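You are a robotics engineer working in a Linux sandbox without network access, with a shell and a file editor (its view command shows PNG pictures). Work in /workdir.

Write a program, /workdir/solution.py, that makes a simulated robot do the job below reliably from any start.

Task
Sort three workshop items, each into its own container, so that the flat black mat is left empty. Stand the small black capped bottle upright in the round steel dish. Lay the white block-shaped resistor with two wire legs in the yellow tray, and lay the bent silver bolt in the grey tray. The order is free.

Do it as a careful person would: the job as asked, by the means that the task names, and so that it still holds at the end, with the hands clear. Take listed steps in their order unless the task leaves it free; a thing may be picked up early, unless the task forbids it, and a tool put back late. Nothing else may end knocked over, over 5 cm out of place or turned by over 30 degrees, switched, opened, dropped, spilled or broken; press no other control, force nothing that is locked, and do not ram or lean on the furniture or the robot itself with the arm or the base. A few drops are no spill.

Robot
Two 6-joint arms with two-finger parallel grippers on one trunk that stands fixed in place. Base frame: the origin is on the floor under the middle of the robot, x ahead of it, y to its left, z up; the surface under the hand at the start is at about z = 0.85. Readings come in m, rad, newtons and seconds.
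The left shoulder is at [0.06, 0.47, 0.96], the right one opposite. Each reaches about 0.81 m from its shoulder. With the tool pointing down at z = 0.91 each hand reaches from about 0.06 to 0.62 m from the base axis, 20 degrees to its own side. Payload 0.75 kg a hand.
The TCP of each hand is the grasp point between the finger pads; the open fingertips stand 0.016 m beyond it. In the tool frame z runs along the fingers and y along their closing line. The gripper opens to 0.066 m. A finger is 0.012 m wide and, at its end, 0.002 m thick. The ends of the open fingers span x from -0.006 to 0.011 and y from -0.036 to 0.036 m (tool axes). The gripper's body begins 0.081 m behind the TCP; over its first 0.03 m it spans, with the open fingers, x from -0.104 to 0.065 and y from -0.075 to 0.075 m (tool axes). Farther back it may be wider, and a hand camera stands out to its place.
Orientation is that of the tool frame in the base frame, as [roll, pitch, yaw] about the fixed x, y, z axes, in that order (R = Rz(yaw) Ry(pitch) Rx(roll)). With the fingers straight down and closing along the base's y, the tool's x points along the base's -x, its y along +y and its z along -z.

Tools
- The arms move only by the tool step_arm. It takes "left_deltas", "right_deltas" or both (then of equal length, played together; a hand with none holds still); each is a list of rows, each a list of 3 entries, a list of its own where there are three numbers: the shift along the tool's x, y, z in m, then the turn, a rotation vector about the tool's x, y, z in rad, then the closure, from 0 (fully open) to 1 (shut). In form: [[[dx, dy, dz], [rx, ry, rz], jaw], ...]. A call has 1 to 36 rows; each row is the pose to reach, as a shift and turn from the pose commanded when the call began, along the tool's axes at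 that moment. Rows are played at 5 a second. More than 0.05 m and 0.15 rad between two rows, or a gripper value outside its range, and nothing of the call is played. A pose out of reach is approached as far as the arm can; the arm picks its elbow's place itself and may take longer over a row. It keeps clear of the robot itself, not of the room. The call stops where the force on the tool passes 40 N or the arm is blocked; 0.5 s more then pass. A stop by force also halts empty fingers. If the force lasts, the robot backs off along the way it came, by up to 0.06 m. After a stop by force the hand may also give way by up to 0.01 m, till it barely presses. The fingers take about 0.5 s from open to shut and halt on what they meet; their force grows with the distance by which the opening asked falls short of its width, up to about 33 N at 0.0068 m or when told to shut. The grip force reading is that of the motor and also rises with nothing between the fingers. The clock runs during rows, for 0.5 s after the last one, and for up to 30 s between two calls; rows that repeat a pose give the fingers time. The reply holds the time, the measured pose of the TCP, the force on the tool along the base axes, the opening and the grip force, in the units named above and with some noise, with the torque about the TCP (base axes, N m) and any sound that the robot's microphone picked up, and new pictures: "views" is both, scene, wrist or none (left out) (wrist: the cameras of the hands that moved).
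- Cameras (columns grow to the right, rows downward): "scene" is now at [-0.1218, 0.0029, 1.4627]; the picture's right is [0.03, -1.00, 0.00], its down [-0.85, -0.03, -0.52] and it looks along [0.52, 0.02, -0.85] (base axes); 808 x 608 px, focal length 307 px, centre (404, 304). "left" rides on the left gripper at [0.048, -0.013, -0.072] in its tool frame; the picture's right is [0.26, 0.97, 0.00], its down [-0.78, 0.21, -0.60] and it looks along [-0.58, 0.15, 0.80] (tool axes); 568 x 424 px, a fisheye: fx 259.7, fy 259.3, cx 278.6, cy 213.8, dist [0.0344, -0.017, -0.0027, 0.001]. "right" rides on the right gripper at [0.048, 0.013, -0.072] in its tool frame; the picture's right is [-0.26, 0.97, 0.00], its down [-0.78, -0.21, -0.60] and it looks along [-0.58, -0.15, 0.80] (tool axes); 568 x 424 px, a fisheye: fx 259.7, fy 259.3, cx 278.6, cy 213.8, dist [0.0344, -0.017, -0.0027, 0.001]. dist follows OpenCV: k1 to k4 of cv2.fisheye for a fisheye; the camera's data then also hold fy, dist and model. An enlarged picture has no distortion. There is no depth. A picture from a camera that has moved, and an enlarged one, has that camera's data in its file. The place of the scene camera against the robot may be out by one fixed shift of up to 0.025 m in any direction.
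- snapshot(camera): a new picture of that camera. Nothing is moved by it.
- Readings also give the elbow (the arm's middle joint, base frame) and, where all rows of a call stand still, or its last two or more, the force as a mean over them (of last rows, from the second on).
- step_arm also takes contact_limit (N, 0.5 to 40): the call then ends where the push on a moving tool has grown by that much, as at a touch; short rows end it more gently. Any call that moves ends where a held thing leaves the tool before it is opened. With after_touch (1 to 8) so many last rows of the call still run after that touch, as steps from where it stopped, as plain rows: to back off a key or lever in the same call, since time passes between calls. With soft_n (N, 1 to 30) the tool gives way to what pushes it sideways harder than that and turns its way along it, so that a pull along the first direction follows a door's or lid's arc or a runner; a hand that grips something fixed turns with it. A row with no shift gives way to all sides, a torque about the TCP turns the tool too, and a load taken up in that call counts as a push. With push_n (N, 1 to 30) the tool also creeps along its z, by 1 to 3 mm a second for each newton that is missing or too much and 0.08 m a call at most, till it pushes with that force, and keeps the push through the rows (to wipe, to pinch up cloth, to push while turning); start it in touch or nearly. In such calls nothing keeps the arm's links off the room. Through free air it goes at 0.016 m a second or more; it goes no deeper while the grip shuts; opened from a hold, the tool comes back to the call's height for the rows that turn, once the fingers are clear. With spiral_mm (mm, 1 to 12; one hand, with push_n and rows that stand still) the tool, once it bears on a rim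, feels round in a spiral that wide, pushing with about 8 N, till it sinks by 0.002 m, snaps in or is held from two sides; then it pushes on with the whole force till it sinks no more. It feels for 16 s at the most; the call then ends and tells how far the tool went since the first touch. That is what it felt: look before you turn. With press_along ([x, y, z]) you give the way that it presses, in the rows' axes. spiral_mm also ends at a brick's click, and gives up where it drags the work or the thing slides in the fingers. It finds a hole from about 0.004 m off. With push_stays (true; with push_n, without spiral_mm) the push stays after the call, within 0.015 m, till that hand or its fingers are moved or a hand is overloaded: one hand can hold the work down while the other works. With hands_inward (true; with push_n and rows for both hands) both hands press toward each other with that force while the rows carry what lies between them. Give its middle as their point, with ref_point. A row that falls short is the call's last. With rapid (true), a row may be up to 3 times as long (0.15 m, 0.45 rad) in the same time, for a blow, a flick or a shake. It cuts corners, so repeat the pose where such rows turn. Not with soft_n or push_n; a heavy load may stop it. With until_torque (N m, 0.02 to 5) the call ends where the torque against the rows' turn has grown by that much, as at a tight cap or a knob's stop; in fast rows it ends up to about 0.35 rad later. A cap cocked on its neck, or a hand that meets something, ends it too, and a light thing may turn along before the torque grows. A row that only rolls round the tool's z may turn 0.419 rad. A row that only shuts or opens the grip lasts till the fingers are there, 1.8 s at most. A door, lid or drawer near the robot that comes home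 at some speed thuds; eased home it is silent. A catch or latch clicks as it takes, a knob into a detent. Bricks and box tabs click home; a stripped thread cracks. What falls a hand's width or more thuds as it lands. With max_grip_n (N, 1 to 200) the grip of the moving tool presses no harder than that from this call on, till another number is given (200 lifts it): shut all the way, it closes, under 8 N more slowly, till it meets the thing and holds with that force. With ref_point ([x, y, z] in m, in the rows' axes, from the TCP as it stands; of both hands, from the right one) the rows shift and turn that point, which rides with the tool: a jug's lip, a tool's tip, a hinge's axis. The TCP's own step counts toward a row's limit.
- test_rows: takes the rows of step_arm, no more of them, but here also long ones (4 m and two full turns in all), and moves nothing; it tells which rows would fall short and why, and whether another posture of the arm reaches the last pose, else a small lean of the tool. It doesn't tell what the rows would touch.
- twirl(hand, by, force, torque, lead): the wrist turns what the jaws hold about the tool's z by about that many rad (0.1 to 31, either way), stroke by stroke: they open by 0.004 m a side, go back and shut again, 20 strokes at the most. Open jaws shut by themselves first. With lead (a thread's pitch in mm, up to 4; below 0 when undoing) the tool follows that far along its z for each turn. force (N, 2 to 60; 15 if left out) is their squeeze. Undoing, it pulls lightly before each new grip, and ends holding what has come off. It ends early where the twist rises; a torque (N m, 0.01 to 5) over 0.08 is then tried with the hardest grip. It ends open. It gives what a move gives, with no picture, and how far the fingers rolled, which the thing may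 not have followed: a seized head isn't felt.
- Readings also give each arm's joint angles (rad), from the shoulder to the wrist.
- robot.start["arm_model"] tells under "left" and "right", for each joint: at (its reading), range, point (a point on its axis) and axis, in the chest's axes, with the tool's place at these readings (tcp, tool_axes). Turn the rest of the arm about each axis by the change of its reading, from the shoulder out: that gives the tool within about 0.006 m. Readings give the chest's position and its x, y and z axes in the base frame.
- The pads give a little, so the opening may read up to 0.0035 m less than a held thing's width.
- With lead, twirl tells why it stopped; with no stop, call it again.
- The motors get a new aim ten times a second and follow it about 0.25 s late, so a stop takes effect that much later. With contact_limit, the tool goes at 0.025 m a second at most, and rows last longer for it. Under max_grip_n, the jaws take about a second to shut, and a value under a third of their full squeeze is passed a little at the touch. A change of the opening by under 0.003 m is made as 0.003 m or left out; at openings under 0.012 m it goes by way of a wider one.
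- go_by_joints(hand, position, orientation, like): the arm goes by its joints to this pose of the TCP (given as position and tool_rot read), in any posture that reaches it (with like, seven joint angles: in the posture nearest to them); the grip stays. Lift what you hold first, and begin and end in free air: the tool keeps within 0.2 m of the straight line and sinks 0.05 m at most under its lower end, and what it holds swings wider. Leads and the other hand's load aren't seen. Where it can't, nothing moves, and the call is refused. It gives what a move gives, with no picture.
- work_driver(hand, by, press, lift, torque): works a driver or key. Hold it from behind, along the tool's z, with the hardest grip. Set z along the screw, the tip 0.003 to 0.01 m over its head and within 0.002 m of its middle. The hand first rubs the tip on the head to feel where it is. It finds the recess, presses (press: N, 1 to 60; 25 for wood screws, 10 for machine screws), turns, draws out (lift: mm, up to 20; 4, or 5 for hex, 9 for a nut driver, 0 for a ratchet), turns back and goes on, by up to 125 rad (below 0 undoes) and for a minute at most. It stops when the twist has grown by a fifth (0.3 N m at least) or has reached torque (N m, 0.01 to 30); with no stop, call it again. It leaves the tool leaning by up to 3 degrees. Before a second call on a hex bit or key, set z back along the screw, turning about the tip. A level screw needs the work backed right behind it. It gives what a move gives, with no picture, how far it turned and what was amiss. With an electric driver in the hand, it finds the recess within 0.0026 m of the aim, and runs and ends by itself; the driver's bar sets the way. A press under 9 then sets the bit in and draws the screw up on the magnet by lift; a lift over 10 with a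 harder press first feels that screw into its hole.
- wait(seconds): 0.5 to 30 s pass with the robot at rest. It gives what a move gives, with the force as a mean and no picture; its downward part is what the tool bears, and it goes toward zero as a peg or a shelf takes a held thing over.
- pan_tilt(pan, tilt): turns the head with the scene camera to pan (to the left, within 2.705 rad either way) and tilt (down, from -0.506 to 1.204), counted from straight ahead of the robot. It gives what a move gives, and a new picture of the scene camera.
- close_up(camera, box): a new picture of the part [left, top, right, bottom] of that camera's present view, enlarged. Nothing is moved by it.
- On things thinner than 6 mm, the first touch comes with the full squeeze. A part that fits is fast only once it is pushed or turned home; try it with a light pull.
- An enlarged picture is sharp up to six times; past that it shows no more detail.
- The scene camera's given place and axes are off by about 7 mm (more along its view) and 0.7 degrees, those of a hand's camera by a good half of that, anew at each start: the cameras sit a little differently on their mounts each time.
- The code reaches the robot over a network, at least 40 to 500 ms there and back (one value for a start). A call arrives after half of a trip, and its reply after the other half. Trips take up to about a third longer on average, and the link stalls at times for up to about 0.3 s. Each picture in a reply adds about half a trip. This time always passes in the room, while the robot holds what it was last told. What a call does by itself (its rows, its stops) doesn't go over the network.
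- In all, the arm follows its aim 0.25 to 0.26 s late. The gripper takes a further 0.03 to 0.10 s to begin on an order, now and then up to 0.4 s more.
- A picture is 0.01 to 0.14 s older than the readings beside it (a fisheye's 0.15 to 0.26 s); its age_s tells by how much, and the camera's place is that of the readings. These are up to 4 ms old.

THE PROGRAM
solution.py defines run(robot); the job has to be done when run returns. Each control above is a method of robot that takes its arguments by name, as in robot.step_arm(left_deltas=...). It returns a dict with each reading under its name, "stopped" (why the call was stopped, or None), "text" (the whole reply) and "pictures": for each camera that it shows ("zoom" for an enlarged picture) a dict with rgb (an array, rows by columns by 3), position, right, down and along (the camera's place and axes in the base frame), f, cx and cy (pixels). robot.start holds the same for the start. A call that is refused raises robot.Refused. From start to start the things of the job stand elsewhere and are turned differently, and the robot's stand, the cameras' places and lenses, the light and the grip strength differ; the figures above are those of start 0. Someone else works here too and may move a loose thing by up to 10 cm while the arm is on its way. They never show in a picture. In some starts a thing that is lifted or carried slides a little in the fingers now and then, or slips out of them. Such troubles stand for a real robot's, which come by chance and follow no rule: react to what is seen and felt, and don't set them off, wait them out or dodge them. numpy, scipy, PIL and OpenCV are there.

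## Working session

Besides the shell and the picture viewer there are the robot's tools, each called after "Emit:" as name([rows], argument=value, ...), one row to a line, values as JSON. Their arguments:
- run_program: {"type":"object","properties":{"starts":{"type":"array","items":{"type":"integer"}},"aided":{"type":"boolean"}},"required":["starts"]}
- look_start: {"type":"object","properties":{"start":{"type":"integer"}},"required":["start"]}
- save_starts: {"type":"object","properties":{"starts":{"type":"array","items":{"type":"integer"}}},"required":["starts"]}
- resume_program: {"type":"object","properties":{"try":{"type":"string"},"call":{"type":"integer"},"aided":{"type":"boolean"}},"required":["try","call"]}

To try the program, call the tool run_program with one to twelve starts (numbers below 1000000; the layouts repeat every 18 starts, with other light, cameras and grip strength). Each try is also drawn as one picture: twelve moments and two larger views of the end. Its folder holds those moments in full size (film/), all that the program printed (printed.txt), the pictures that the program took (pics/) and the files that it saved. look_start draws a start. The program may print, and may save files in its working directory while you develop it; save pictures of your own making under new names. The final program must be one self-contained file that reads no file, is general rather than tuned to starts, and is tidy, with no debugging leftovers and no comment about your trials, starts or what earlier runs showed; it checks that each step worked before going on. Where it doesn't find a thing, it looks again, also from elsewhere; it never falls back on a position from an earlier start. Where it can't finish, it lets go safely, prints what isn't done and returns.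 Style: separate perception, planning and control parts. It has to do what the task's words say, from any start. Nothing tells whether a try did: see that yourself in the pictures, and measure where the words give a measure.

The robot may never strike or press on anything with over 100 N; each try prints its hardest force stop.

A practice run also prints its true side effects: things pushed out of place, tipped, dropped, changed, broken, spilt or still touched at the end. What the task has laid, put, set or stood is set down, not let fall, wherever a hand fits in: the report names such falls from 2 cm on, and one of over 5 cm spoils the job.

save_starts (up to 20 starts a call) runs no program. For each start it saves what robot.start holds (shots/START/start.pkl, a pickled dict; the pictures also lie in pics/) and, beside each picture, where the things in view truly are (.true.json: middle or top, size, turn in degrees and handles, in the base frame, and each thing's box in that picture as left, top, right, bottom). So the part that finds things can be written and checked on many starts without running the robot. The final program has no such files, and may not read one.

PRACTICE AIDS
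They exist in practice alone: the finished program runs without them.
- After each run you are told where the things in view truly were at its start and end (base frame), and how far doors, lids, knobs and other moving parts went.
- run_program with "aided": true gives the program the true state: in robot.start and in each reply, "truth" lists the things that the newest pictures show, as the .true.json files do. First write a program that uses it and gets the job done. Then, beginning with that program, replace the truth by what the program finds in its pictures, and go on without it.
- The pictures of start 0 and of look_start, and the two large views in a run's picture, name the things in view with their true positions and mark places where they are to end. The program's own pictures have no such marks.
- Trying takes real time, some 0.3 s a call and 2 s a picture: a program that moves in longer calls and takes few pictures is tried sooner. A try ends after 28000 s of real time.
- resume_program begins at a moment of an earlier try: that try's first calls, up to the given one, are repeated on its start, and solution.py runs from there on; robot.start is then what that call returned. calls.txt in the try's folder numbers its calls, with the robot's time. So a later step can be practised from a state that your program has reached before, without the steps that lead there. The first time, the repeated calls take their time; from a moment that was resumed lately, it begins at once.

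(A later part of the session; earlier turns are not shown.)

Emit:
run_program(starts=[130,131,132,133,134,135,136,137,138,139,140,141])

```text
start 130: the program ran to its end; ended at 176 s after 118 calls; force stops 0; side effects: none; picture: runs/020_start130/film.png
truly, at the start (base frame, m): flux bottle middle [0.5, -0.02, 0.887], turned -90.0 degrees; dish top [0.427, 0.204, 0.864], turned -87.0 degrees; power resistor middle [0.425, -0.025, 0.863], turned -90.0 degrees; parts tray top [0.502, -0.242, 0.852], turned 82.0 degrees; bent bolt middle [0.45, -0.085, 0.863], turned -90.0 degrees; scrap tray top [0.39, -0.306, 0.852], turned -62.0 degrees; flux bottle cap middle [0.5, -0.02, 0.911], turned -90.0 degrees; steel parts dish middle [0.427, 0.204, 0.871], turned -87.0 degrees; scrap tray middle [0.39, -0.306, 0.86], turned -62.0 degrees; new carbon filter middle [0.46, -0.05, 0.854], turned -90.0 degrees; control knob middle [0.491, -0.212, 0.86], turned 82.0 degrees; capacitor middle [0.483, -0.27, 0.857], turned 87.0 degrees; parts tray middle [0.502, -0.242, 0.86], turned 82.0 degrees; capacitor middle [0.511, -0.272, 0.857], turned 74.0 degrees; ribbon cable middle [0.569, 0.05, 0.866], turned to -0.0 degrees (shut 0.0, open 40.0); ribbon cable middle [0.61, 0.012, 0.911], turned to -0.0 degrees (shut 0.0, open 40.0)
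truly, at the end (base frame, m): flux bottle middle [0.425, 0.203, 0.892], turned -60.0 degrees; dish top [0.427, 0.204, 0.864], turned -87.0 degrees; power resistor middle [0.505, -0.24, 0.856], turned 82.0 degrees; parts tray top [0.502, -0.242, 0.852], turned 82.0 degrees; bent bolt middle [0.394, -0.304, 0.856], turned 25.0 degrees; scrap tray top [0.39, -0.306, 0.852], turned -62.0 degrees; scrap tray middle [0.39, -0.306, 0.86], turned -62.0 degrees; case lid middle [0.465, 0.68, 0.853], turned -78.0 degrees; board brush middle [0.466, -0.69, 0.858], turned -10.0 degrees; capacitor middle [0.483, -0.27, 0.857], turned 87.0 degrees; brass wool middle [0.588, -0.585, 0.871], slid to -0.0 (shut 0.0, open 0.012); brass wool pot middle [0.588, -0.585, 0.865], turned -90.0 degrees; flux bottle cap middle [0.425, 0.203, 0.916], turned -60.0 degrees; capacitor middle [0.511, -0.272, 0.857], turned 74.0 degrees; parts tray middle [0.502, -0.242, 0.86], turned 82.0 degrees; control knob middle [0.491, -0.212, 0.86], turned 82.0 degrees
truly, parts that move: ribbon cable turns from 0 (shut) to 40 (open) degrees: -0 at the start, -0 to -0 on the way, -0 at the end; ribbon cable turns from 0 (shut) to 40 (open) degrees: -0 at the start, -0 to -0 on the way, -0 at the end; ribbon cable turns from 0 (shut) to 40 (open) degrees: -0 at the start, -0 to -0 on the way, -0 at the end; brass wool slides from 0 (shut) to 12 (open) mm: -0 at the start, -0 to -0 on the way, -0 at the end; wire loom turns from 0 (shut) to 40 (open) degrees: -0 at the start, -0 to -0 on the way, 0 at the end; output board turns from 0 (shut) to 40 (open) degrees: 0 at the start, 0 to 0 on the way, 0 at the end; wire loom turns from 0 (shut) to 40 (open) degrees: -0 at the start, -0 to -0 on the way, -0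 at the end; wire loom turns from 0 (shut) to 40 (open) degrees: 0 at the start, 0 to 0 on the way, 0 at the end
Done: all three items are in their containers.

start 131: the program ran to its end; ended at 194 s after 115 calls; force stops 0; side effects: none; picture: runs/020_start131/film.png
truly, at the start (base frame, m): flux bottle middle [0.4, 0.08, 0.887], turned -90.0 degrees; dish top [0.311, 0.338, 0.864], turned 88.0 degrees; power resistor middle [0.312, 0.078, 0.863], turned -33.0 degrees; parts tray top [0.434, -0.072, 0.852], turned 173.0 degrees; bent bolt middle [0.35, 0.015, 0.863], turned -90.0 degrees; scrap tray top [0.287, -0.092, 0.852], turned 102.0 degrees; scrap tray middle [0.287, -0.092, 0.86], turned 102.0 degrees; control knob middle [0.404, -0.084, 0.86], turned 173.0 degrees; flux bottle cap middle [0.4, 0.08, 0.911], turned -90.0 degrees; brass standoff middle [0.412, -0.054, 0.854], turned -167.0 degrees; parts tray middle [0.434, -0.072, 0.86], turned 173.0 degrees; new carbon filter middle [0.36, 0.05, 0.854], turned -90.0 degrees; capacitor middle [0.462, -0.091, 0.857], turned 178.0 degrees; capacitor middle [0.463, -0.063, 0.857], turned 165.0 degrees; ribbon cable middle [0.51, 0.112, 0.911], turned to -0.0 degrees (shut 0.0, open 40.0); steel parts dish middle [0.311, 0.338, 0.871], turned 88.0 degrees
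truly, at the end (base frame, m): flux bottle middle [0.312, 0.339, 0.892], turned -73.0 degrees; dish top [0.311, 0.338, 0.864], turned 88.0 degrees; power resistor middle [0.431, -0.075, 0.856], turned 174.0 degrees; parts tray top [0.434, -0.072, 0.852], turned 173.0 degrees; bent bolt middle [0.287, -0.094, 0.856], turned -171.0 degrees; scrap tray top [0.287, -0.092, 0.852], turned 102.0 degrees; flux bottle cap middle [0.312, 0.339, 0.916], turned -73.0 degrees; board brush middle [0.366, -0.59, 0.858], turned -10.0 degrees; steel parts dish middle [0.311, 0.338, 0.871], turned 88.0 degrees; brass wool middle [0.488, -0.485, 0.871], slid to -0.0 (shut 0.0, open 0.012); brass wool pot middle [0.488, -0.485, 0.865], turned -90.0 degrees; spliced wire middle [0.47, -0.621, 0.852], turned -82.0 degrees; probe lead middle [0.537, 0.445, 0.863]; probe lead middle [0.537, 0.595, 0.863]; case lid middle [0.365, 0.78, 0.853], turned -78.0 degrees; battery middle [0.492, 0.342, 0.857], turned 7.0 degrees
truly, parts that move: ribbon cable turns from 0 (shut) to 40 (open) degrees: -0 at the start, -0 to -0 on the way, -0 at the end; brass wool slides from 0 (shut) to 12 (open) mm: -0 at the start, -0 to -0 on the way, -0 at the end; output board turns from 0 (shut) to 40 (open) degrees: 0 at the start, 0 to 0 on the way, 0 at the end; wire loom turns from 0 (shut) to 40 (open) degrees: 0 at the start, 0 to 0 on the way, 0 at the end; wire loom turns from 0 (shut) to 40 (open) degrees: -0 at the start, -0 to -0 on the way, -0 at the end; wire loom turns from 0 (shut) to 40 (open) degrees: 0 at the start, 0 to 0 on the way, 0 at the end; wire loom turns from 0 (shut) to 40 (open) degrees: 0 at the start, 0 to 0 on the way, 0 at the end; mode dial turns from 0 (shut) to 270 (open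) degrees: 0 at the start, 0 to 0 on the way, 0 at the end
Done: all three items are in their containers.

start 132: the program ran to its end; ended at 180 s after 115 calls; force stops 0; side effects: none; picture: runs/020_start132/film.png
truly, at the start (base frame, m): flux bottle middle [0.5, -0.02, 0.887], turned -90.0 degrees; dish top [0.438, 0.215, 0.864], turned 158.0 degrees; power resistor middle [0.397, -0.017, 0.863], turned 100.0 degrees; parts tray top [0.51, -0.23, 0.852], turned -90.0 degrees; bent bolt middle [0.45, -0.085, 0.863], turned -90.0 degrees; scrap tray top [0.403, -0.301, 0.852], turned -15.0 degrees; flux bottle cap middle [0.5, -0.02, 0.911], turned -90.0 degrees; steel parts dish middle [0.438, 0.215, 0.871], turned 158.0 degrees; new carbon filter middle [0.46, -0.05, 0.854], turned -90.0 degrees; scrap tray middle [0.403, -0.301, 0.86], turned -15.0 degrees; capacitor middle [0.497, -0.202, 0.857], turned -98.0 degrees; ribbon cable middle [0.569, 0.05, 0.866], turned to -0.0 degrees (shut 0.0, open 40.0); parts tray middle [0.51, -0.23, 0.86], turned -90.0 degrees; capacitor middle [0.525, -0.2, 0.857], turned -85.0 degrees; ribbon cable middle [0.61, 0.012, 0.911], turned to -0.0 degrees (shut 0.0, open 40.0); control knob middle [0.525, -0.258, 0.86], turned -90.0 degrees
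truly, at the end (base frame, m): flux bottle middle [0.438, 0.216, 0.892], turned -89.0 degrees; dish top [0.438, 0.215, 0.864], turned 158.0 degrees; power resistor middle [0.513, -0.229, 0.856], turned 90.0 degrees; parts tray top [0.51, -0.23, 0.852], turned -90.0 degrees; bent bolt middle [0.404, -0.303, 0.856], turned -109.0 degrees; scrap tray top [0.403, -0.301, 0.852], turned -15.0 degrees; scrap tray middle [0.403, -0.301, 0.86], turned -15.0 degrees; case lid middle [0.465, 0.68, 0.853], turned -78.0 degrees; board brush middle [0.466, -0.69, 0.858], turned -10.0 degrees; flux bottle cap middle [0.438, 0.216, 0.916], turned -89.0 degrees; brass wool middle [0.588, -0.585, 0.871], slid to -0.0 (shut 0.0, open 0.012); brass wool pot middle [0.588, -0.585, 0.865], turned -90.0 degrees; steel parts dish middle [0.438, 0.215, 0.871], turned 158.0 degrees; brass standoff middle [0.494, -0.254, 0.854], turned -70.0 degrees; control knob middle [0.525, -0.258, 0.86], turned -90.0 degrees; spliced wire middle [0.57, -0.721, 0.852], turned -82.0 degrees
truly, parts that move: ribbon cable turns from 0 (shut) to 40 (open) degrees: -0 at the start, -0 to -0 on the way, -0 at the end; ribbon cable turns from 0 (shut) to 40 (open) degrees: -0 at the start, -0 to -0 on the way, -0 at the end; brass wool slides from 0 (shut) to 12 (open) mm: -0 at the start, -0 to -0 on the way, -0 at the end; ribbon cable turns from 0 (shut) to 40 (open) degrees: -0 at the start, -0 to -0 on the way, -0 at the end; output board turns from 0 (shut) to 40 (open) degrees: 0 at the start, 0 to 0 on the way, 0 at the end; wire loom turns from 0 (shut) to 40 (open) degrees: -0 at the start, -0 to -0 on the way, -0 at the end; wire loom turns from 0 (shut) to 40 (open) degrees: 0 at the start, 0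 to 0 on the way, 0 at the end; wire loom turns from 0 (shut) to 40 (open) degrees: 0 at the start, 0 to 0 on the way, 0 at the end
Done: all three items are in their containers.

start 133: the program ran to its end; ended at 210 s after 111 calls; force stops 0; side effects: none; picture: runs/020_start133/film.png
truly, at the start (base frame, m): flux bottle middle [0.45, 0.18, 0.887], turned -90.0 degrees; dish top [0.32, 0.4, 0.864], turned 176.0 degrees; power resistor middle [0.354, 0.164, 0.863], turned -63.0 degrees; parts tray top [0.411, 0.012, 0.852], turned 78.0 degrees; bent bolt middle [0.441, 0.116, 0.863], turned -76.0 degrees; scrap tray top [0.29, 0.022, 0.852], turned 158.0 degrees; board brush middle [0.416, -0.49, 0.858], turned -10.0 degrees; spliced wire middle [0.52, -0.521, 0.852], turned -82.0 degrees; brass wool middle [0.538, -0.385, 0.871], slid to -0.0 (shut 0.0, open 0.012); brass wool pot middle [0.538, -0.385, 0.865], turned -90.0 degrees; used carbon filter middle [0.616, -0.61, 0.954], turned -90.0 degrees; flux bottle cap middle [0.45, 0.18, 0.911], turned -90.0 degrees; fume fan switch middle [0.595, -0.61, 0.866], turned to -12.0 degrees (shut -12.0, open 12.0); fume fan middle [0.638, -0.61, 0.934], turned -90.0 degrees; hot air wand middle [0.696, -0.46, 0.896], turned 0.0 degrees; new carbon filter middle [0.41, 0.15, 0.854], turned -90.0 degrees
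truly, at the end (base frame, m): flux bottle middle [0.319, 0.399, 0.892], turned -68.0 degrees; dish top [0.32, 0.4, 0.864], turned 176.0 degrees; power resistor middle [0.414, 0.013, 0.856], turned -102.0 degrees; parts tray top [0.411, 0.012, 0.852], turned 78.0 degrees; bent bolt middle [0.286, 0.019, 0.856], turned -113.0 degrees; scrap tray top [0.29, 0.023, 0.852], turned 159.0 degrees; flux bottle cap middle [0.319, 0.399, 0.916], turned -68.0 degrees; steel parts dish middle [0.32, 0.4, 0.871], turned 176.0 degrees; board brush middle [0.416, -0.49, 0.858], turned -10.0 degrees; spliced wire middle [0.52, -0.521, 0.852], turned -82.0 degrees; battery middle [0.542, 0.442, 0.857], turned 7.0 degrees; battery middle [0.538, 0.412, 0.857], turned -10.0 degrees; brass wool middle [0.538, -0.385, 0.871], slid to -0.0 (shut 0.0, open 0.012); brass wool pot middle [0.538, -0.385, 0.865], turned -90.0 degrees; used carbon filter middle [0.616, -0.61, 0.954], turned -90.0 degrees; probe lead middle [0.587, 0.545, 0.863]
truly, parts that move: brass wool slides from 0 (shut) to 12 (open) mm: -0 at the start, -0 to -0 on the way, -0 at the end; fume fan switch turns from -12 (shut) to 12 (open) degrees: -12 at the start, -12 to -12 on the way, -12 at the end; ribbon cable turns from 0 (shut) to 40 (open) degrees: -0 at the start, -0 to -0 on the way, -0 at the end; ribbon cable turns from 0 (shut) to 40 (open) degrees: -0 at the start, -0 to -0 on the way, -0 at the end; ribbon cable turns from 0 (shut) to 40 (open) degrees: -0 at the start, -0 to -0 on the way, -0 at the end; wire loom turns from 0 (shut) to 40 (open) degrees: -0 at the start, -0 to -0 on the way, -0 at the end; output board turns from 0 (shut) to 40 (open) degrees: 0 at the start, 0 to 0 on the way, 0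 at the end; wire loom turns from 0 (shut) to 40 (open) degrees: -0 at the start, -0 to -0 on the way, -0 at the end
Done: all three items are in their containers.

start 134: the program ran to its end; ended at 278 s after 154 calls; force stops 0; side effects: none; picture: runs/020_start134/film.png
truly, at the start (base frame, m): flux bottle middle [0.4, 0.18, 0.887], turned -90.0 degrees; dish top [0.288, 0.382, 0.864], turned 99.0 degrees; power resistor middle [0.325, 0.175, 0.863], turned -90.0 degrees; parts tray top [0.338, -0.153, 0.852], turned -43.0 degrees; bent bolt middle [0.35, 0.115, 0.863], turned -90.0 degrees; scrap tray top [0.374, -0.01, 0.852], turned -118.0 degrees; scrap tray middle [0.374, -0.01, 0.86], turned -118.0 degrees; capacitor middle [0.327, -0.121, 0.857], turned -38.0 degrees; capacitor middle [0.309, -0.143, 0.857], turned -51.0 degrees; parts tray middle [0.338, -0.153, 0.86], turned -43.0 degrees; steel parts dish middle [0.288, 0.382, 0.871], turned 99.0 degrees; flux bottle cap middle [0.4, 0.18, 0.911], turned -90.0 degrees; control knob middle [0.369, -0.161, 0.86], turned -43.0 degrees; new carbon filter middle [0.36, 0.15, 0.854], turned -90.0 degrees; brass standoff middle [0.345, -0.181, 0.854], turned -23.0 degrees; battery middle [0.488, 0.412, 0.857], turned -10.0 degrees
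truly, at the end (base frame, m): flux bottle middle [0.287, 0.38, 0.892], turned -61.0 degrees; dish top [0.288, 0.382, 0.864], turned 99.0 degrees; power resistor middle [0.342, -0.153, 0.856], turned -44.0 degrees; parts tray top [0.338, -0.153, 0.852], turned -43.0 degrees; bent bolt middle [0.375, -0.013, 0.856], turned -31.0 degrees; scrap tray top [0.374, -0.01, 0.852], turned -118.0 degrees; flux bottle cap middle [0.287, 0.38, 0.916], turned -61.0 degrees; board brush middle [0.366, -0.49, 0.858], turned -10.0 degrees; steel parts dish middle [0.288, 0.382, 0.871], turned 99.0 degrees; spliced wire middle [0.47, -0.521, 0.852], turned -82.0 degrees; used carbon filter middle [0.566, -0.61, 0.954], turned -90.0 degrees; brass wool middle [0.488, -0.385, 0.871], slid to -0.0 (shut 0.0, open 0.012); battery middle [0.492, 0.442, 0.857], turned 7.0 degrees; battery middle [0.488, 0.412, 0.857], turned -10.0 degrees; brass wool pot middle [0.488, -0.385, 0.865], turned -90.0 degrees; fume fan switch middle [0.545, -0.61, 0.866], turned to -12.0 degrees (shut -12.0, open 12.0)
truly, parts that move: brass wool slides from 0 (shut) to 12 (open) mm: -0 at the start, -0 to -0 on the way, -0 at the end; fume fan switch turns from -12 (shut) to 12 (open) degrees: -12 at the start, -12 to -12 on the way, -12 at the end; ribbon cable turns from 0 (shut) to 40 (open) degrees: -0 at the start, -0 to -0 on the way, -0 at the end; output board turns from 0 (shut) to 40 (open) degrees: 0 at the start, 0 to 0 on the way, 0 at the end; wire loom turns from 0 (shut) to 40 (open) degrees: -0 at the start, -0 to -0 on the way, -0 at the end; wire loom turns from 0 (shut) to 40 (open) degrees: 0 at the start, 0 to 0 on the way, 0 at the end; ribbon cable turns from 0 (shut) to 40 (open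) degrees: -0 at the start, -0 to -0 on the way, -0 at the end; ribbon cable turns from 0 (shut) to 40 (open) degrees: -0 at the start, -0 to -0 on the way, -0 at the end
Looking again: the resistor is no longer where it was.
Done: all three items are in their containers.

start 135: the program ran to its end; ended at 249 s after 150 calls; force stops 0; side effects: none; picture: runs/020_start135/film.png
truly, at the start (base frame, m): flux bottle middle [0.45, 0.08, 0.887], turned -90.0 degrees; dish top [0.344, 0.213, 0.864], turned -166.0 degrees; power resistor middle [0.384, 0.087, 0.863], turned 139.0 degrees; parts tray top [0.461, -0.187, 0.852], turned 95.0 degrees; bent bolt middle [0.4, 0.015, 0.863], turned -90.0 degrees; scrap tray top [0.305, -0.232, 0.852], turned -34.0 degrees; flux bottle cap middle [0.45, 0.08, 0.911], turned -90.0 degrees; steel parts dish middle [0.344, 0.213, 0.871], turned -166.0 degrees; new carbon filter middle [0.41, 0.05, 0.854], turned -90.0 degrees; scrap tray middle [0.305, -0.232, 0.86], turned -34.0 degrees; control knob middle [0.444, -0.16, 0.86], turned 95.0 degrees; ribbon cable middle [0.519, 0.15, 0.866], turned to -0.0 degrees (shut 0.0, open 40.0); capacitor middle [0.448, -0.218, 0.857], turned 100.0 degrees; ribbon cable middle [0.56, 0.112, 0.911], turned to -0.0 degrees (shut 0.0, open 40.0); parts tray middle [0.461, -0.187, 0.86], turned 95.0 degrees; capacitor middle [0.476, -0.214, 0.857], turned 87.0 degrees
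truly, at the end (base frame, m): flux bottle middle [0.347, 0.213, 0.892], turned -89.0 degrees; dish top [0.344, 0.213, 0.864], turned -166.0 degrees; power resistor middle [0.463, -0.186, 0.856], turned 89.0 degrees; parts tray top [0.461, -0.187, 0.852], turned 95.0 degrees; bent bolt middle [0.309, -0.232, 0.856], turned 51.0 degrees; scrap tray top [0.305, -0.232, 0.852], turned -34.0 degrees; board brush middle [0.416, -0.59, 0.858], turned -10.0 degrees; brass wool middle [0.538, -0.485, 0.871], slid to -0.0 (shut 0.0, open 0.012); flux bottle cap middle [0.347, 0.213, 0.916], turned -89.0 degrees; brass wool pot middle [0.538, -0.485, 0.865], turned -90.0 degrees; scrap tray middle [0.305, -0.232, 0.86], turned -34.0 degrees; spliced wire middle [0.52, -0.621, 0.852], turned -82.0 degrees; case lid middle [0.415, 0.78, 0.853], turned -78.0 degrees; steel parts dish middle [0.344, 0.213, 0.871], turned -166.0 degrees; probe lead middle [0.587, 0.595, 0.863]; probe lead middle [0.587, 0.445, 0.863]
truly, parts that move: ribbon cable turns from 0 (shut) to 40 (open) degrees: -0 at the start, -0 to -0 on the way, -0 at the end; ribbon cable turns from 0 (shut) to 40 (open) degrees: -0 at the start, -0 to -0 on the way, -0 at the end; brass wool slides from 0 (shut) to 12 (open) mm: -0 at the start, -0 to -0 on the way, -0 at the end; ribbon cable turns from 0 (shut) to 40 (open) degrees: -0 at the start, -0 to -0 on the way, -0 at the end; wire loom turns from 0 (shut) to 40 (open) degrees: -0 at the start, -0 to -0 on the way, 0 at the end; output board turns from 0 (shut) to 40 (open) degrees: 0 at the start, 0 to 0 on the way, 0 at the end; wire loom turns from 0 (shut) to 40 (open) degrees: -0 at the start, -0 to -0 on the way, -0 at the end; wire loom turns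 from 0 (shut) to 40 (open) degrees: 0 at the start, 0 to 0 on the way, 0 at the end
Done: all three items are in their containers.

start 136: the program ran to its end; ended at 176 s after 111 calls; force stops 0; side effects: none; picture: runs/020_start136/film.png
truly, at the start (base frame, m): flux bottle middle [0.4, -0.02, 0.887], turned -90.0 degrees; dish top [0.298, 0.195, 0.864], turned 147.0 degrees; power resistor middle [0.325, -0.025, 0.863], turned -90.0 degrees; parts tray top [0.413, -0.21, 0.852], turned 92.0 degrees; bent bolt middle [0.35, -0.085, 0.863], turned -90.0 degrees; scrap tray top [0.35, -0.348, 0.852], turned -96.0 degrees; flux bottle cap middle [0.4, -0.02, 0.911], turned -90.0 degrees; steel parts dish middle [0.298, 0.195, 0.871], turned 147.0 degrees; new carbon filter middle [0.36, -0.05, 0.854], turned -90.0 degrees; ribbon cable middle [0.469, 0.05, 0.866], turned to -0.0 degrees (shut 0.0, open 40.0); control knob middle [0.397, -0.183, 0.86], turned 92.0 degrees; ribbon cable middle [0.51, 0.012, 0.911], turned to -0.0 degrees (shut 0.0, open 40.0); capacitor middle [0.399, -0.241, 0.857], turned 97.0 degrees; parts tray middle [0.413, -0.21, 0.86], turned 92.0 degrees; capacitor middle [0.427, -0.238, 0.857], turned 84.0 degrees; scrap tray middle [0.35, -0.348, 0.86], turned -96.0 degrees
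truly, at the end (base frame, m): flux bottle middle [0.299, 0.197, 0.892], turned -75.0 degrees; dish top [0.298, 0.195, 0.864], turned 147.0 degrees; power resistor middle [0.417, -0.208, 0.856], turned -88.0 degrees; parts tray top [0.413, -0.21, 0.852], turned 92.0 degrees; bent bolt middle [0.356, -0.351, 0.856], turned -12.0 degrees; scrap tray top [0.35, -0.348, 0.852], turned -96.0 degrees; case lid middle [0.365, 0.68, 0.853], turned -78.0 degrees; scrap tray middle [0.35, -0.348, 0.86], turned -96.0 degrees; board brush middle [0.366, -0.69, 0.858], turned -10.0 degrees; brass wool middle [0.488, -0.585, 0.871], slid to -0.0 (shut 0.0, open 0.012); brass wool pot middle [0.488, -0.585, 0.865], turned -90.0 degrees; probe lead middle [0.537, 0.495, 0.863]; solder dispenser middle [0.556, -0.455, 0.858], turned 10.0 degrees; lamp board middle [0.515, -0.38, 0.859], turned -86.0 degrees; flux bottle cap middle [0.299, 0.197, 0.916], turned -75.0 degrees; spliced wire middle [0.47, -0.721, 0.852], turned -82.0 degrees
truly, parts that move: ribbon cable turns from 0 (shut) to 40 (open) degrees: -0 at the start, -0 to -0 on the way, -0 at the end; ribbon cable turns from 0 (shut) to 40 (open) degrees: -0 at the start, -0 to -0 on the way, -0 at the end; brass wool slides from 0 (shut) to 12 (open) mm: -0 at the start, -0 to -0 on the way, -0 at the end; ribbon cable turns from 0 (shut) to 40 (open) degrees: -0 at the start, -0 to -0 on the way, -0 at the end; output board turns from 0 (shut) to 40 (open) degrees: 0 at the start, 0 to 0 on the way, 0 at the end; mode dial turns from 0 (shut) to 270 (open) degrees: 0 at the start, 0 to 0 on the way, 0 at the end; wire loom turns from 0 (shut) to 40 (open) degrees: -0 at the start, -0 to -0 on the way, -0 at the end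; wire loom turns from 0 (shut) to 40 (open) degrees: 0 at the start, 0 to 0 on the way, 0 at the end
Done: all three items are in their containers.

start 137: the program ran to its end; ended at 222 s after 114 calls; force stops 0; side effects: none; picture: runs/020_start137/film.png
truly, at the start (base frame, m): flux bottle middle [0.4, -0.02, 0.887], turned -90.0 degrees; dish top [0.299, 0.181, 0.864], turned -22.0 degrees; power resistor middle [0.32, -0.02, 0.863], turned -53.0 degrees; parts tray top [0.395, -0.19, 0.852], turned 81.0 degrees; bent bolt middle [0.35, -0.085, 0.863], turned -90.0 degrees; scrap tray top [0.378, -0.328, 0.852], turned 29.0 degrees; flux bottle cap middle [0.4, -0.02, 0.911], turned -90.0 degrees; scrap tray middle [0.378, -0.328, 0.86], turned 29.0 degrees; capacitor middle [0.403, -0.22, 0.857], turned 73.0 degrees; capacitor middle [0.375, -0.217, 0.857], turned 86.0 degrees; parts tray middle [0.395, -0.19, 0.86], turned 81.0 degrees; desoldering braid middle [0.511, -0.278, 0.854], turned 25.0 degrees; brass standoff middle [0.414, -0.169, 0.854], turned 101.0 degrees; steel parts dish middle [0.299, 0.181, 0.871], turned -22.0 degrees; control knob middle [0.385, -0.16, 0.86], turned 81.0 degrees; new carbon filter middle [0.36, -0.05, 0.854], turned -90.0 degrees
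truly, at the end (base frame, m): flux bottle middle [0.303, 0.181, 0.892], turned -84.0 degrees; dish top [0.299, 0.181, 0.864], turned -22.0 degrees; power resistor middle [0.397, -0.186, 0.856], turned -104.0 degrees; parts tray top [0.395, -0.19, 0.852], turned 81.0 degrees; bent bolt middle [0.377, -0.331, 0.856], turned -63.0 degrees; scrap tray top [0.378, -0.328, 0.852], turned 29.0 degrees; case lid middle [0.365, 0.68, 0.853], turned -78.0 degrees; board brush middle [0.366, -0.69, 0.858], turned -10.0 degrees; brass wool middle [0.488, -0.585, 0.871], slid to -0.0 (shut 0.0, open 0.012); scrap tray middle [0.378, -0.328, 0.86], turned 29.0 degrees; brass wool pot middle [0.488, -0.585, 0.865], turned -90.0 degrees; probe lead middle [0.537, 0.495, 0.863]; solder dispenser middle [0.556, -0.455, 0.858], turned 10.0 degrees; spliced wire middle [0.47, -0.721, 0.852], turned -82.0 degrees; lamp board middle [0.515, -0.38, 0.859], turned -86.0 degrees; flux bottle cap middle [0.303, 0.181, 0.916], turned -84.0 degrees
truly, parts that move: brass wool slides from 0 (shut) to 12 (open) mm: -0 at the start, -0 to -0 on the way, -0 at the end; ribbon cable turns from 0 (shut) to 40 (open) degrees: -0 at the start, -0 to -0 on the way, -0 at the end; ribbon cable turns from 0 (shut) to 40 (open) degrees: -0 at the start, -0 to -0 on the way, -0 at the end; wire loom turns from 0 (shut) to 40 (open) degrees: -0 at the start, -0 to -0 on the way, -0 at the end; output board turns from 0 (shut) to 40 (open) degrees: 0 at the start, 0 to 0 on the way, 0 at the end; ribbon cable turns from 0 (shut) to 40 (open) degrees: 0 at the start, 0 to 0 on the way, 0 at the end; wire loom turns from 0 (shut) to 40 (open) degrees: -0 at the start, -0 to -0 on the way, -0 at the end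; wire loom turns from 0 (shut) to 40 (open) degrees: 0 at the start, 0 to 0 on the way, 0 at the end
Done: all three items are in their containers.

start 138: the program ran to its end; ended at 196 s after 118 calls; force stops 0; side effects: none; picture: runs/020_start138/film.png
truly, at the start (base frame, m): flux bottle middle [0.4, -0.02, 0.887], turned -90.0 degrees; dish top [0.309, 0.121, 0.864], turned -93.0 degrees; power resistor middle [0.33, -0.021, 0.863], turned -131.0 degrees; parts tray top [0.416, -0.178, 0.852], turned -13.0 degrees; bent bolt middle [0.35, -0.085, 0.863], turned -90.0 degrees; scrap tray top [0.274, -0.293, 0.852], turned -4.0 degrees; flux bottle cap middle [0.4, -0.02, 0.911], turned -90.0 degrees; steel parts dish middle [0.309, 0.121, 0.871], turned -93.0 degrees; new carbon filter middle [0.36, -0.05, 0.854], turned -90.0 degrees; capacitor middle [0.386, -0.184, 0.857], turned -21.0 degrees; capacitor middle [0.39, -0.156, 0.857], turned -8.0 degrees; scrap tray middle [0.274, -0.293, 0.86], turned -4.0 degrees; ribbon cable middle [0.469, 0.05, 0.866], turned to -0.0 degrees (shut 0.0, open 40.0); parts tray middle [0.416, -0.178, 0.86], turned -13.0 degrees; ribbon cable middle [0.51, 0.012, 0.911], turned to -0.0 degrees (shut 0.0, open 40.0); brass standoff middle [0.436, -0.199, 0.854], turned 7.0 degrees
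truly, at the end (base frame, m): flux bottle middle [0.31, 0.124, 0.892], turned -90.0 degrees; dish top [0.309, 0.121, 0.864], turned -93.0 degrees; power resistor middle [0.416, -0.179, 0.856], turned 167.0 degrees; parts tray top [0.416, -0.178, 0.852], turned -13.0 degrees; bent bolt middle [0.272, -0.297, 0.856], turned -97.0 degrees; scrap tray top [0.274, -0.293, 0.852], turned -4.0 degrees; case lid middle [0.365, 0.68, 0.853], turned -78.0 degrees; board brush middle [0.366, -0.69, 0.858], turned -10.0 degrees; brass wool middle [0.488, -0.585, 0.871], slid to -0.0 (shut 0.0, open 0.012); scrap tray middle [0.274, -0.293, 0.86], turned -4.0 degrees; brass wool pot middle [0.488, -0.585, 0.865], turned -90.0 degrees; probe lead middle [0.537, 0.495, 0.863]; solder dispenser middle [0.556, -0.455, 0.858], turned 10.0 degrees; lamp board middle [0.515, -0.38, 0.859], turned -86.0 degrees; spliced wire middle [0.47, -0.721, 0.852], turned -82.0 degrees; probe lead middle [0.537, 0.345, 0.863]
truly, parts that move: ribbon cable turns from 0 (shut) to 40 (open) degrees: -0 at the start, -0 to -0 on the way, -0 at the end; ribbon cable turns from 0 (shut) to 40 (open) degrees: -0 at the start, -0 to -0 on the way, -0 at the end; brass wool slides from 0 (shut) to 12 (open) mm: -0 at the start, -0 to -0 on the way, -0 at the end; ribbon cable turns from 0 (shut) to 40 (open) degrees: -0 at the start, -0 to -0 on the way, -0 at the end; output board turns from 0 (shut) to 40 (open) degrees: 0 at the start, 0 to 0 on the way, 0 at the end; mode dial turns from 0 (shut) to 270 (open) degrees: 0 at the start, 0 to 0 on the way, 0 at the end; wire loom turns from 0 (shut) to 40 (open) degrees: 0 at the start, 0 to 0 on the way, 0 at the end; wire loom turns from 0 (shut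) to 40 (open) degrees: 0 at the start, 0 to 0 on the way, 0 at the end
Done: all three items are in their containers.

start 139: the program ran to its end; ended at 427 s after 264 calls; force stops 0; side effects: none; picture: runs/020_start139/film.png
truly, at the start (base frame, m): flux bottle middle [0.45, 0.03, 0.887], turned -90.0 degrees; dish top [0.377, 0.162, 0.864], turned 6.0 degrees; power resistor middle [0.37, 0.029, 0.863], turned -137.0 degrees; parts tray top [0.358, -0.149, 0.852], turned 14.0 degrees; bent bolt middle [0.4, -0.035, 0.863], turned -90.0 degrees; scrap tray top [0.313, -0.264, 0.852], turned -152.0 degrees; steel parts dish middle [0.377, 0.162, 0.871], turned 6.0 degrees; flux bottle cap middle [0.45, 0.03, 0.911], turned -90.0 degrees; capacitor middle [0.334, -0.168, 0.857], turned 6.0 degrees; capacitor middle [0.325, -0.141, 0.857], turned 19.0 degrees; parts tray middle [0.358, -0.149, 0.86], turned 14.0 degrees; control knob middle [0.381, -0.128, 0.86], turned 14.0 degrees; brass standoff middle [0.385, -0.159, 0.854], turned 34.0 degrees; scrap tray middle [0.313, -0.264, 0.86], turned -152.0 degrees; new carbon filter middle [0.41, 0.0, 0.854], turned -90.0 degrees; ribbon cable middle [0.519, 0.1, 0.866], turned to -0.0 degrees (shut 0.0, open 40.0)
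truly, at the end (base frame, m): flux bottle middle [0.378, 0.162, 0.892], turned -90.0 degrees; dish top [0.377, 0.162, 0.864], turned 6.0 degrees; power resistor middle [0.361, -0.149, 0.856], turned -172.0 degrees; parts tray top [0.358, -0.149, 0.852], turned 14.0 degrees; bent bolt middle [0.314, -0.252, 0.856], turned 122.0 degrees; scrap tray top [0.315, -0.254, 0.852], turned -150.0 degrees; board brush middle [0.416, -0.64, 0.858], turned -10.0 degrees; brass wool middle [0.538, -0.535, 0.871], slid to -0.0 (shut 0.0, open 0.012); case lid middle [0.415, 0.73, 0.853], turned -78.0 degrees; brass wool pot middle [0.538, -0.535, 0.865], turned -90.0 degrees; scrap tray middle [0.315, -0.254, 0.86], turned -150.0 degrees; spliced wire middle [0.52, -0.672, 0.852], turned -82.0 degrees; probe lead middle [0.587, 0.545, 0.863]; probe lead middle [0.587, 0.395, 0.863]; flux bottle cap middle [0.378, 0.162, 0.916], turned -90.0 degrees; solder dispenser middle [0.606, -0.405, 0.858], turned 10.0 degrees
truly, parts that move: ribbon cable turns from 0 (shut) to 40 (open) degrees: -0 at the start, -0 to -0 on the way, -0 at the end; brass wool slides from 0 (shut) to 12 (open) mm: -0 at the start, -0 to -0 on the way, -0 at the end; output board turns from 0 (shut) to 40 (open) degrees: 0 at the start, 0 to 0 on the way, 0 at the end; wire loom turns from 0 (shut) to 40 (open) degrees: -0 at the start, -0 to -0 on the way, -0 at the end; wire loom turns from 0 (shut) to 40 (open) degrees: 0 at the start, 0 to 0 on the way, 0 at the end; wire loom turns from 0 (shut) to 40 (open) degrees: 0 at the start, 0 to 0 on the way, 0 at the end; ribbon cable turns from 0 (shut) to 40 (open) degrees: -0 at the start, -0 to -0 on the way, -0 at the end; ribbon cable turns from 0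 (shut) to 40 (open) degrees: -0 at the start, -0 to -0 on the way, -0 at the end
Looking again: the bolt lies otherwise than it seemed.
Done: all three items are in their containers.

start 140: the program ran to its end; ended at 221 s after 141 calls; force stops 0; side effects: none; picture: runs/020_start140/film.png
truly, at the start (base frame, m): flux bottle middle [0.5, 0.03, 0.887], turned -90.0 degrees; dish top [0.407, 0.28, 0.864], turned 32.0 degrees; power resistor middle [0.413, -0.015, 0.863], turned 68.0 degrees; parts tray top [0.463, -0.122, 0.852], turned 170.0 degrees; bent bolt middle [0.485, -0.025, 0.863], turned -86.0 degrees; scrap tray top [0.379, -0.233, 0.852], turned -26.0 degrees; case lid middle [0.465, 0.73, 0.853], turned -78.0 degrees; control knob middle [0.433, -0.132, 0.86], turned 170.0 degrees; scrap tray middle [0.379, -0.233, 0.86], turned -26.0 degrees; brass standoff middle [0.442, -0.102, 0.854], turned -170.0 degrees; parts tray middle [0.463, -0.122, 0.86], turned 170.0 degrees; capacitor middle [0.493, -0.114, 0.857], turned 162.0 degrees; capacitor middle [0.49, -0.142, 0.857], turned 175.0 degrees; new carbon filter middle [0.46, 0.0, 0.854], turned -90.0 degrees; flux bottle cap middle [0.5, 0.03, 0.911], turned -90.0 degrees; stubby screwdriver middle [0.67, 0.79, 0.866], turned 10.0 degrees
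truly, at the end (base frame, m): flux bottle middle [0.407, 0.281, 0.892], turned -69.0 degrees; dish top [0.407, 0.28, 0.864], turned 32.0 degrees; power resistor middle [0.464, -0.123, 0.856], turned -10.0 degrees; parts tray top [0.463, -0.122, 0.852], turned 170.0 degrees; bent bolt middle [0.375, -0.235, 0.856], turned -120.0 degrees; scrap tray top [0.379, -0.233, 0.852], turned -26.0 degrees; flux bottle cap middle [0.407, 0.281, 0.916], turned -69.0 degrees; board brush middle [0.466, -0.64, 0.858], turned -10.0 degrees; case lid middle [0.465, 0.73, 0.853], turned -78.0 degrees; steel parts dish middle [0.407, 0.28, 0.871], turned 32.0 degrees; scrap tray middle [0.379, -0.233, 0.86], turned -26.0 degrees; brass wool middle [0.588, -0.535, 0.871], slid to -0.0 (shut 0.0, open 0.012); brass wool pot middle [0.588, -0.535, 0.865], turned -90.0 degrees; spliced wire middle [0.57, -0.672, 0.852], turned -82.0 degrees; probe lead middle [0.637, 0.545, 0.863]
truly, parts that move: brass wool slides from 0 (shut) to 12 (open) mm: -0 at the start, -0 to -0 on the way, -0 at the end; ribbon cable turns from 0 (shut) to 40 (open) degrees: -0 at the start, -0 to -0 on the way, -0 at the end; ribbon cable turns from 0 (shut) to 40 (open) degrees: -0 at the start, -0 to -0 on the way, -0 at the end; wire loom turns from 0 (shut) to 40 (open) degrees: -0 at the start, -0 to -0 on the way, -0 at the end; output board turns from 0 (shut) to 40 (open) degrees: 0 at the start, 0 to 0 on the way, 0 at the end; wire loom turns from 0 (shut) to 40 (open) degrees: -0 at the start, -0 to -0 on the way, -0 at the end; wire loom turns from 0 (shut) to 40 (open) degrees: 0 at the start, 0 to 0 on the way, 0 at the end; mode dial turns from 0 (shut) to 270 (open) degrees: 0 at the start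, 0 to 0 on the way, 0 at the end
Looking again: the bottle is not in the fingers.
Done: all three items are in their containers.

start 141: the program ran to its end; ended at 196 s after 117 calls; force stops 0; side effects: none; picture: runs/020_start141/film.png
truly, at the start (base frame, m): flux bottle middle [0.5, -0.02, 0.887], turned -90.0 degrees; dish top [0.378, 0.112, 0.864], turned -5.0 degrees; power resistor middle [0.414, -0.03, 0.863], turned -152.0 degrees; parts tray top [0.503, -0.181, 0.852], turned -80.0 degrees; bent bolt middle [0.45, -0.085, 0.863], turned -90.0 degrees; scrap tray top [0.384, -0.299, 0.852], turned -126.0 degrees; case lid middle [0.465, 0.68, 0.853], turned -78.0 degrees; scrap tray middle [0.384, -0.299, 0.86], turned -126.0 degrees; brass standoff middle [0.492, -0.208, 0.854], turned -60.0 degrees; capacitor middle [0.485, -0.156, 0.857], turned -88.0 degrees; parts tray middle [0.503, -0.181, 0.86], turned -80.0 degrees; control knob middle [0.523, -0.206, 0.86], turned -80.0 degrees; capacitor middle [0.513, -0.149, 0.857], turned -75.0 degrees; flux bottle cap middle [0.5, -0.02, 0.911], turned -90.0 degrees; new carbon filter middle [0.46, -0.05, 0.854], turned -90.0 degrees; desoldering braid middle [0.611, -0.278, 0.854], turned 25.0 degrees
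truly, at the end (base frame, m): flux bottle middle [0.38, 0.115, 0.892], turned -90.0 degrees; dish top [0.378, 0.112, 0.864], turned -5.0 degrees; power resistor middle [0.505, -0.18, 0.856], turned -86.0 degrees; parts tray top [0.503, -0.181, 0.852], turned -80.0 degrees; bent bolt middle [0.387, -0.304, 0.856], turned -37.0 degrees; scrap tray top [0.384, -0.299, 0.852], turned -126.0 degrees; scrap tray middle [0.384, -0.299, 0.86], turned -126.0 degrees; case lid middle [0.465, 0.68, 0.853], turned -78.0 degrees; board brush middle [0.466, -0.69, 0.858], turned -10.0 degrees; brass wool middle [0.588, -0.585, 0.871], slid to -0.0 (shut 0.0, open 0.012); brass wool pot middle [0.588, -0.585, 0.865], turned -90.0 degrees; spliced wire middle [0.57, -0.722, 0.852], turned -82.0 degrees; probe lead middle [0.637, 0.495, 0.863]; solder dispenser middle [0.656, -0.455, 0.858], turned 10.0 degrees; flux bottle cap middle [0.38, 0.115, 0.916], turned -90.0 degrees; lamp board middle [0.615, -0.38, 0.859], turned -86.0 degrees
truly, parts that move: brass wool slides from 0 (shut) to 12 (open) mm: -0 at the start, -0 to -0 on the way, -0 at the end; ribbon cable turns from 0 (shut) to 40 (open) degrees: -0 at the start, -0 to -0 on the way, -0 at the end; ribbon cable turns from 0 (shut) to 40 (open) degrees: -0 at the start, -0 to -0 on the way, -0 at the end; output board turns from 0 (shut) to 40 (open) degrees: 0 at the start, 0 to 0 on the way, 0 at the end; wire loom turns from 0 (shut) to 40 (open) degrees: 0 at the start, 0 to 0 on the way, -0 at the end; mode dial turns from 0 (shut) to 270 (open) degrees: 0 at the start, 0 to 0 on the way, 0 at the end; wire loom turns from 0 (shut) to 40 (open) degrees: 0 at the start, 0 to 0 on the way, 0 at the end; wire loom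 turns from 0 (shut) to 40 (open) degrees: -0 at the start, -0 to -0 on the way, -0 at the end
Done: all three items are in their containers.
```

```bash
cd /workdir; md5sum solution.py; ls runs | tail -30; ls runs/020_start139; cat runs/020_start139/printed.txt; cat runs/020_start140/printed.txt
```

```text
0aa88b02b4ec5c0980a2a0b9064778a7  solution.py
017_start112
017_start113
017_start114
017_start115
017_start116
017_start117
018_start118
018_start119
018_start120
018_start121
018_start122
018_start123
019_start124
019_start125
019_start126
019_start127
019_start128
019_start129
020_start130
020_start131
020_start132
020_start133
020_start134
020_start135
020_start136
020_start137
020_start138
020_start139
020_start140
020_start141
calls.txt
film
film.png
pics
printed.txt
solution.py
Looking again: the bolt lies otherwise than it seemed.
Done: all three items are in their containers.
Looking again: the bottle is not in the fingers.
Done: all three items are in their containers.
```

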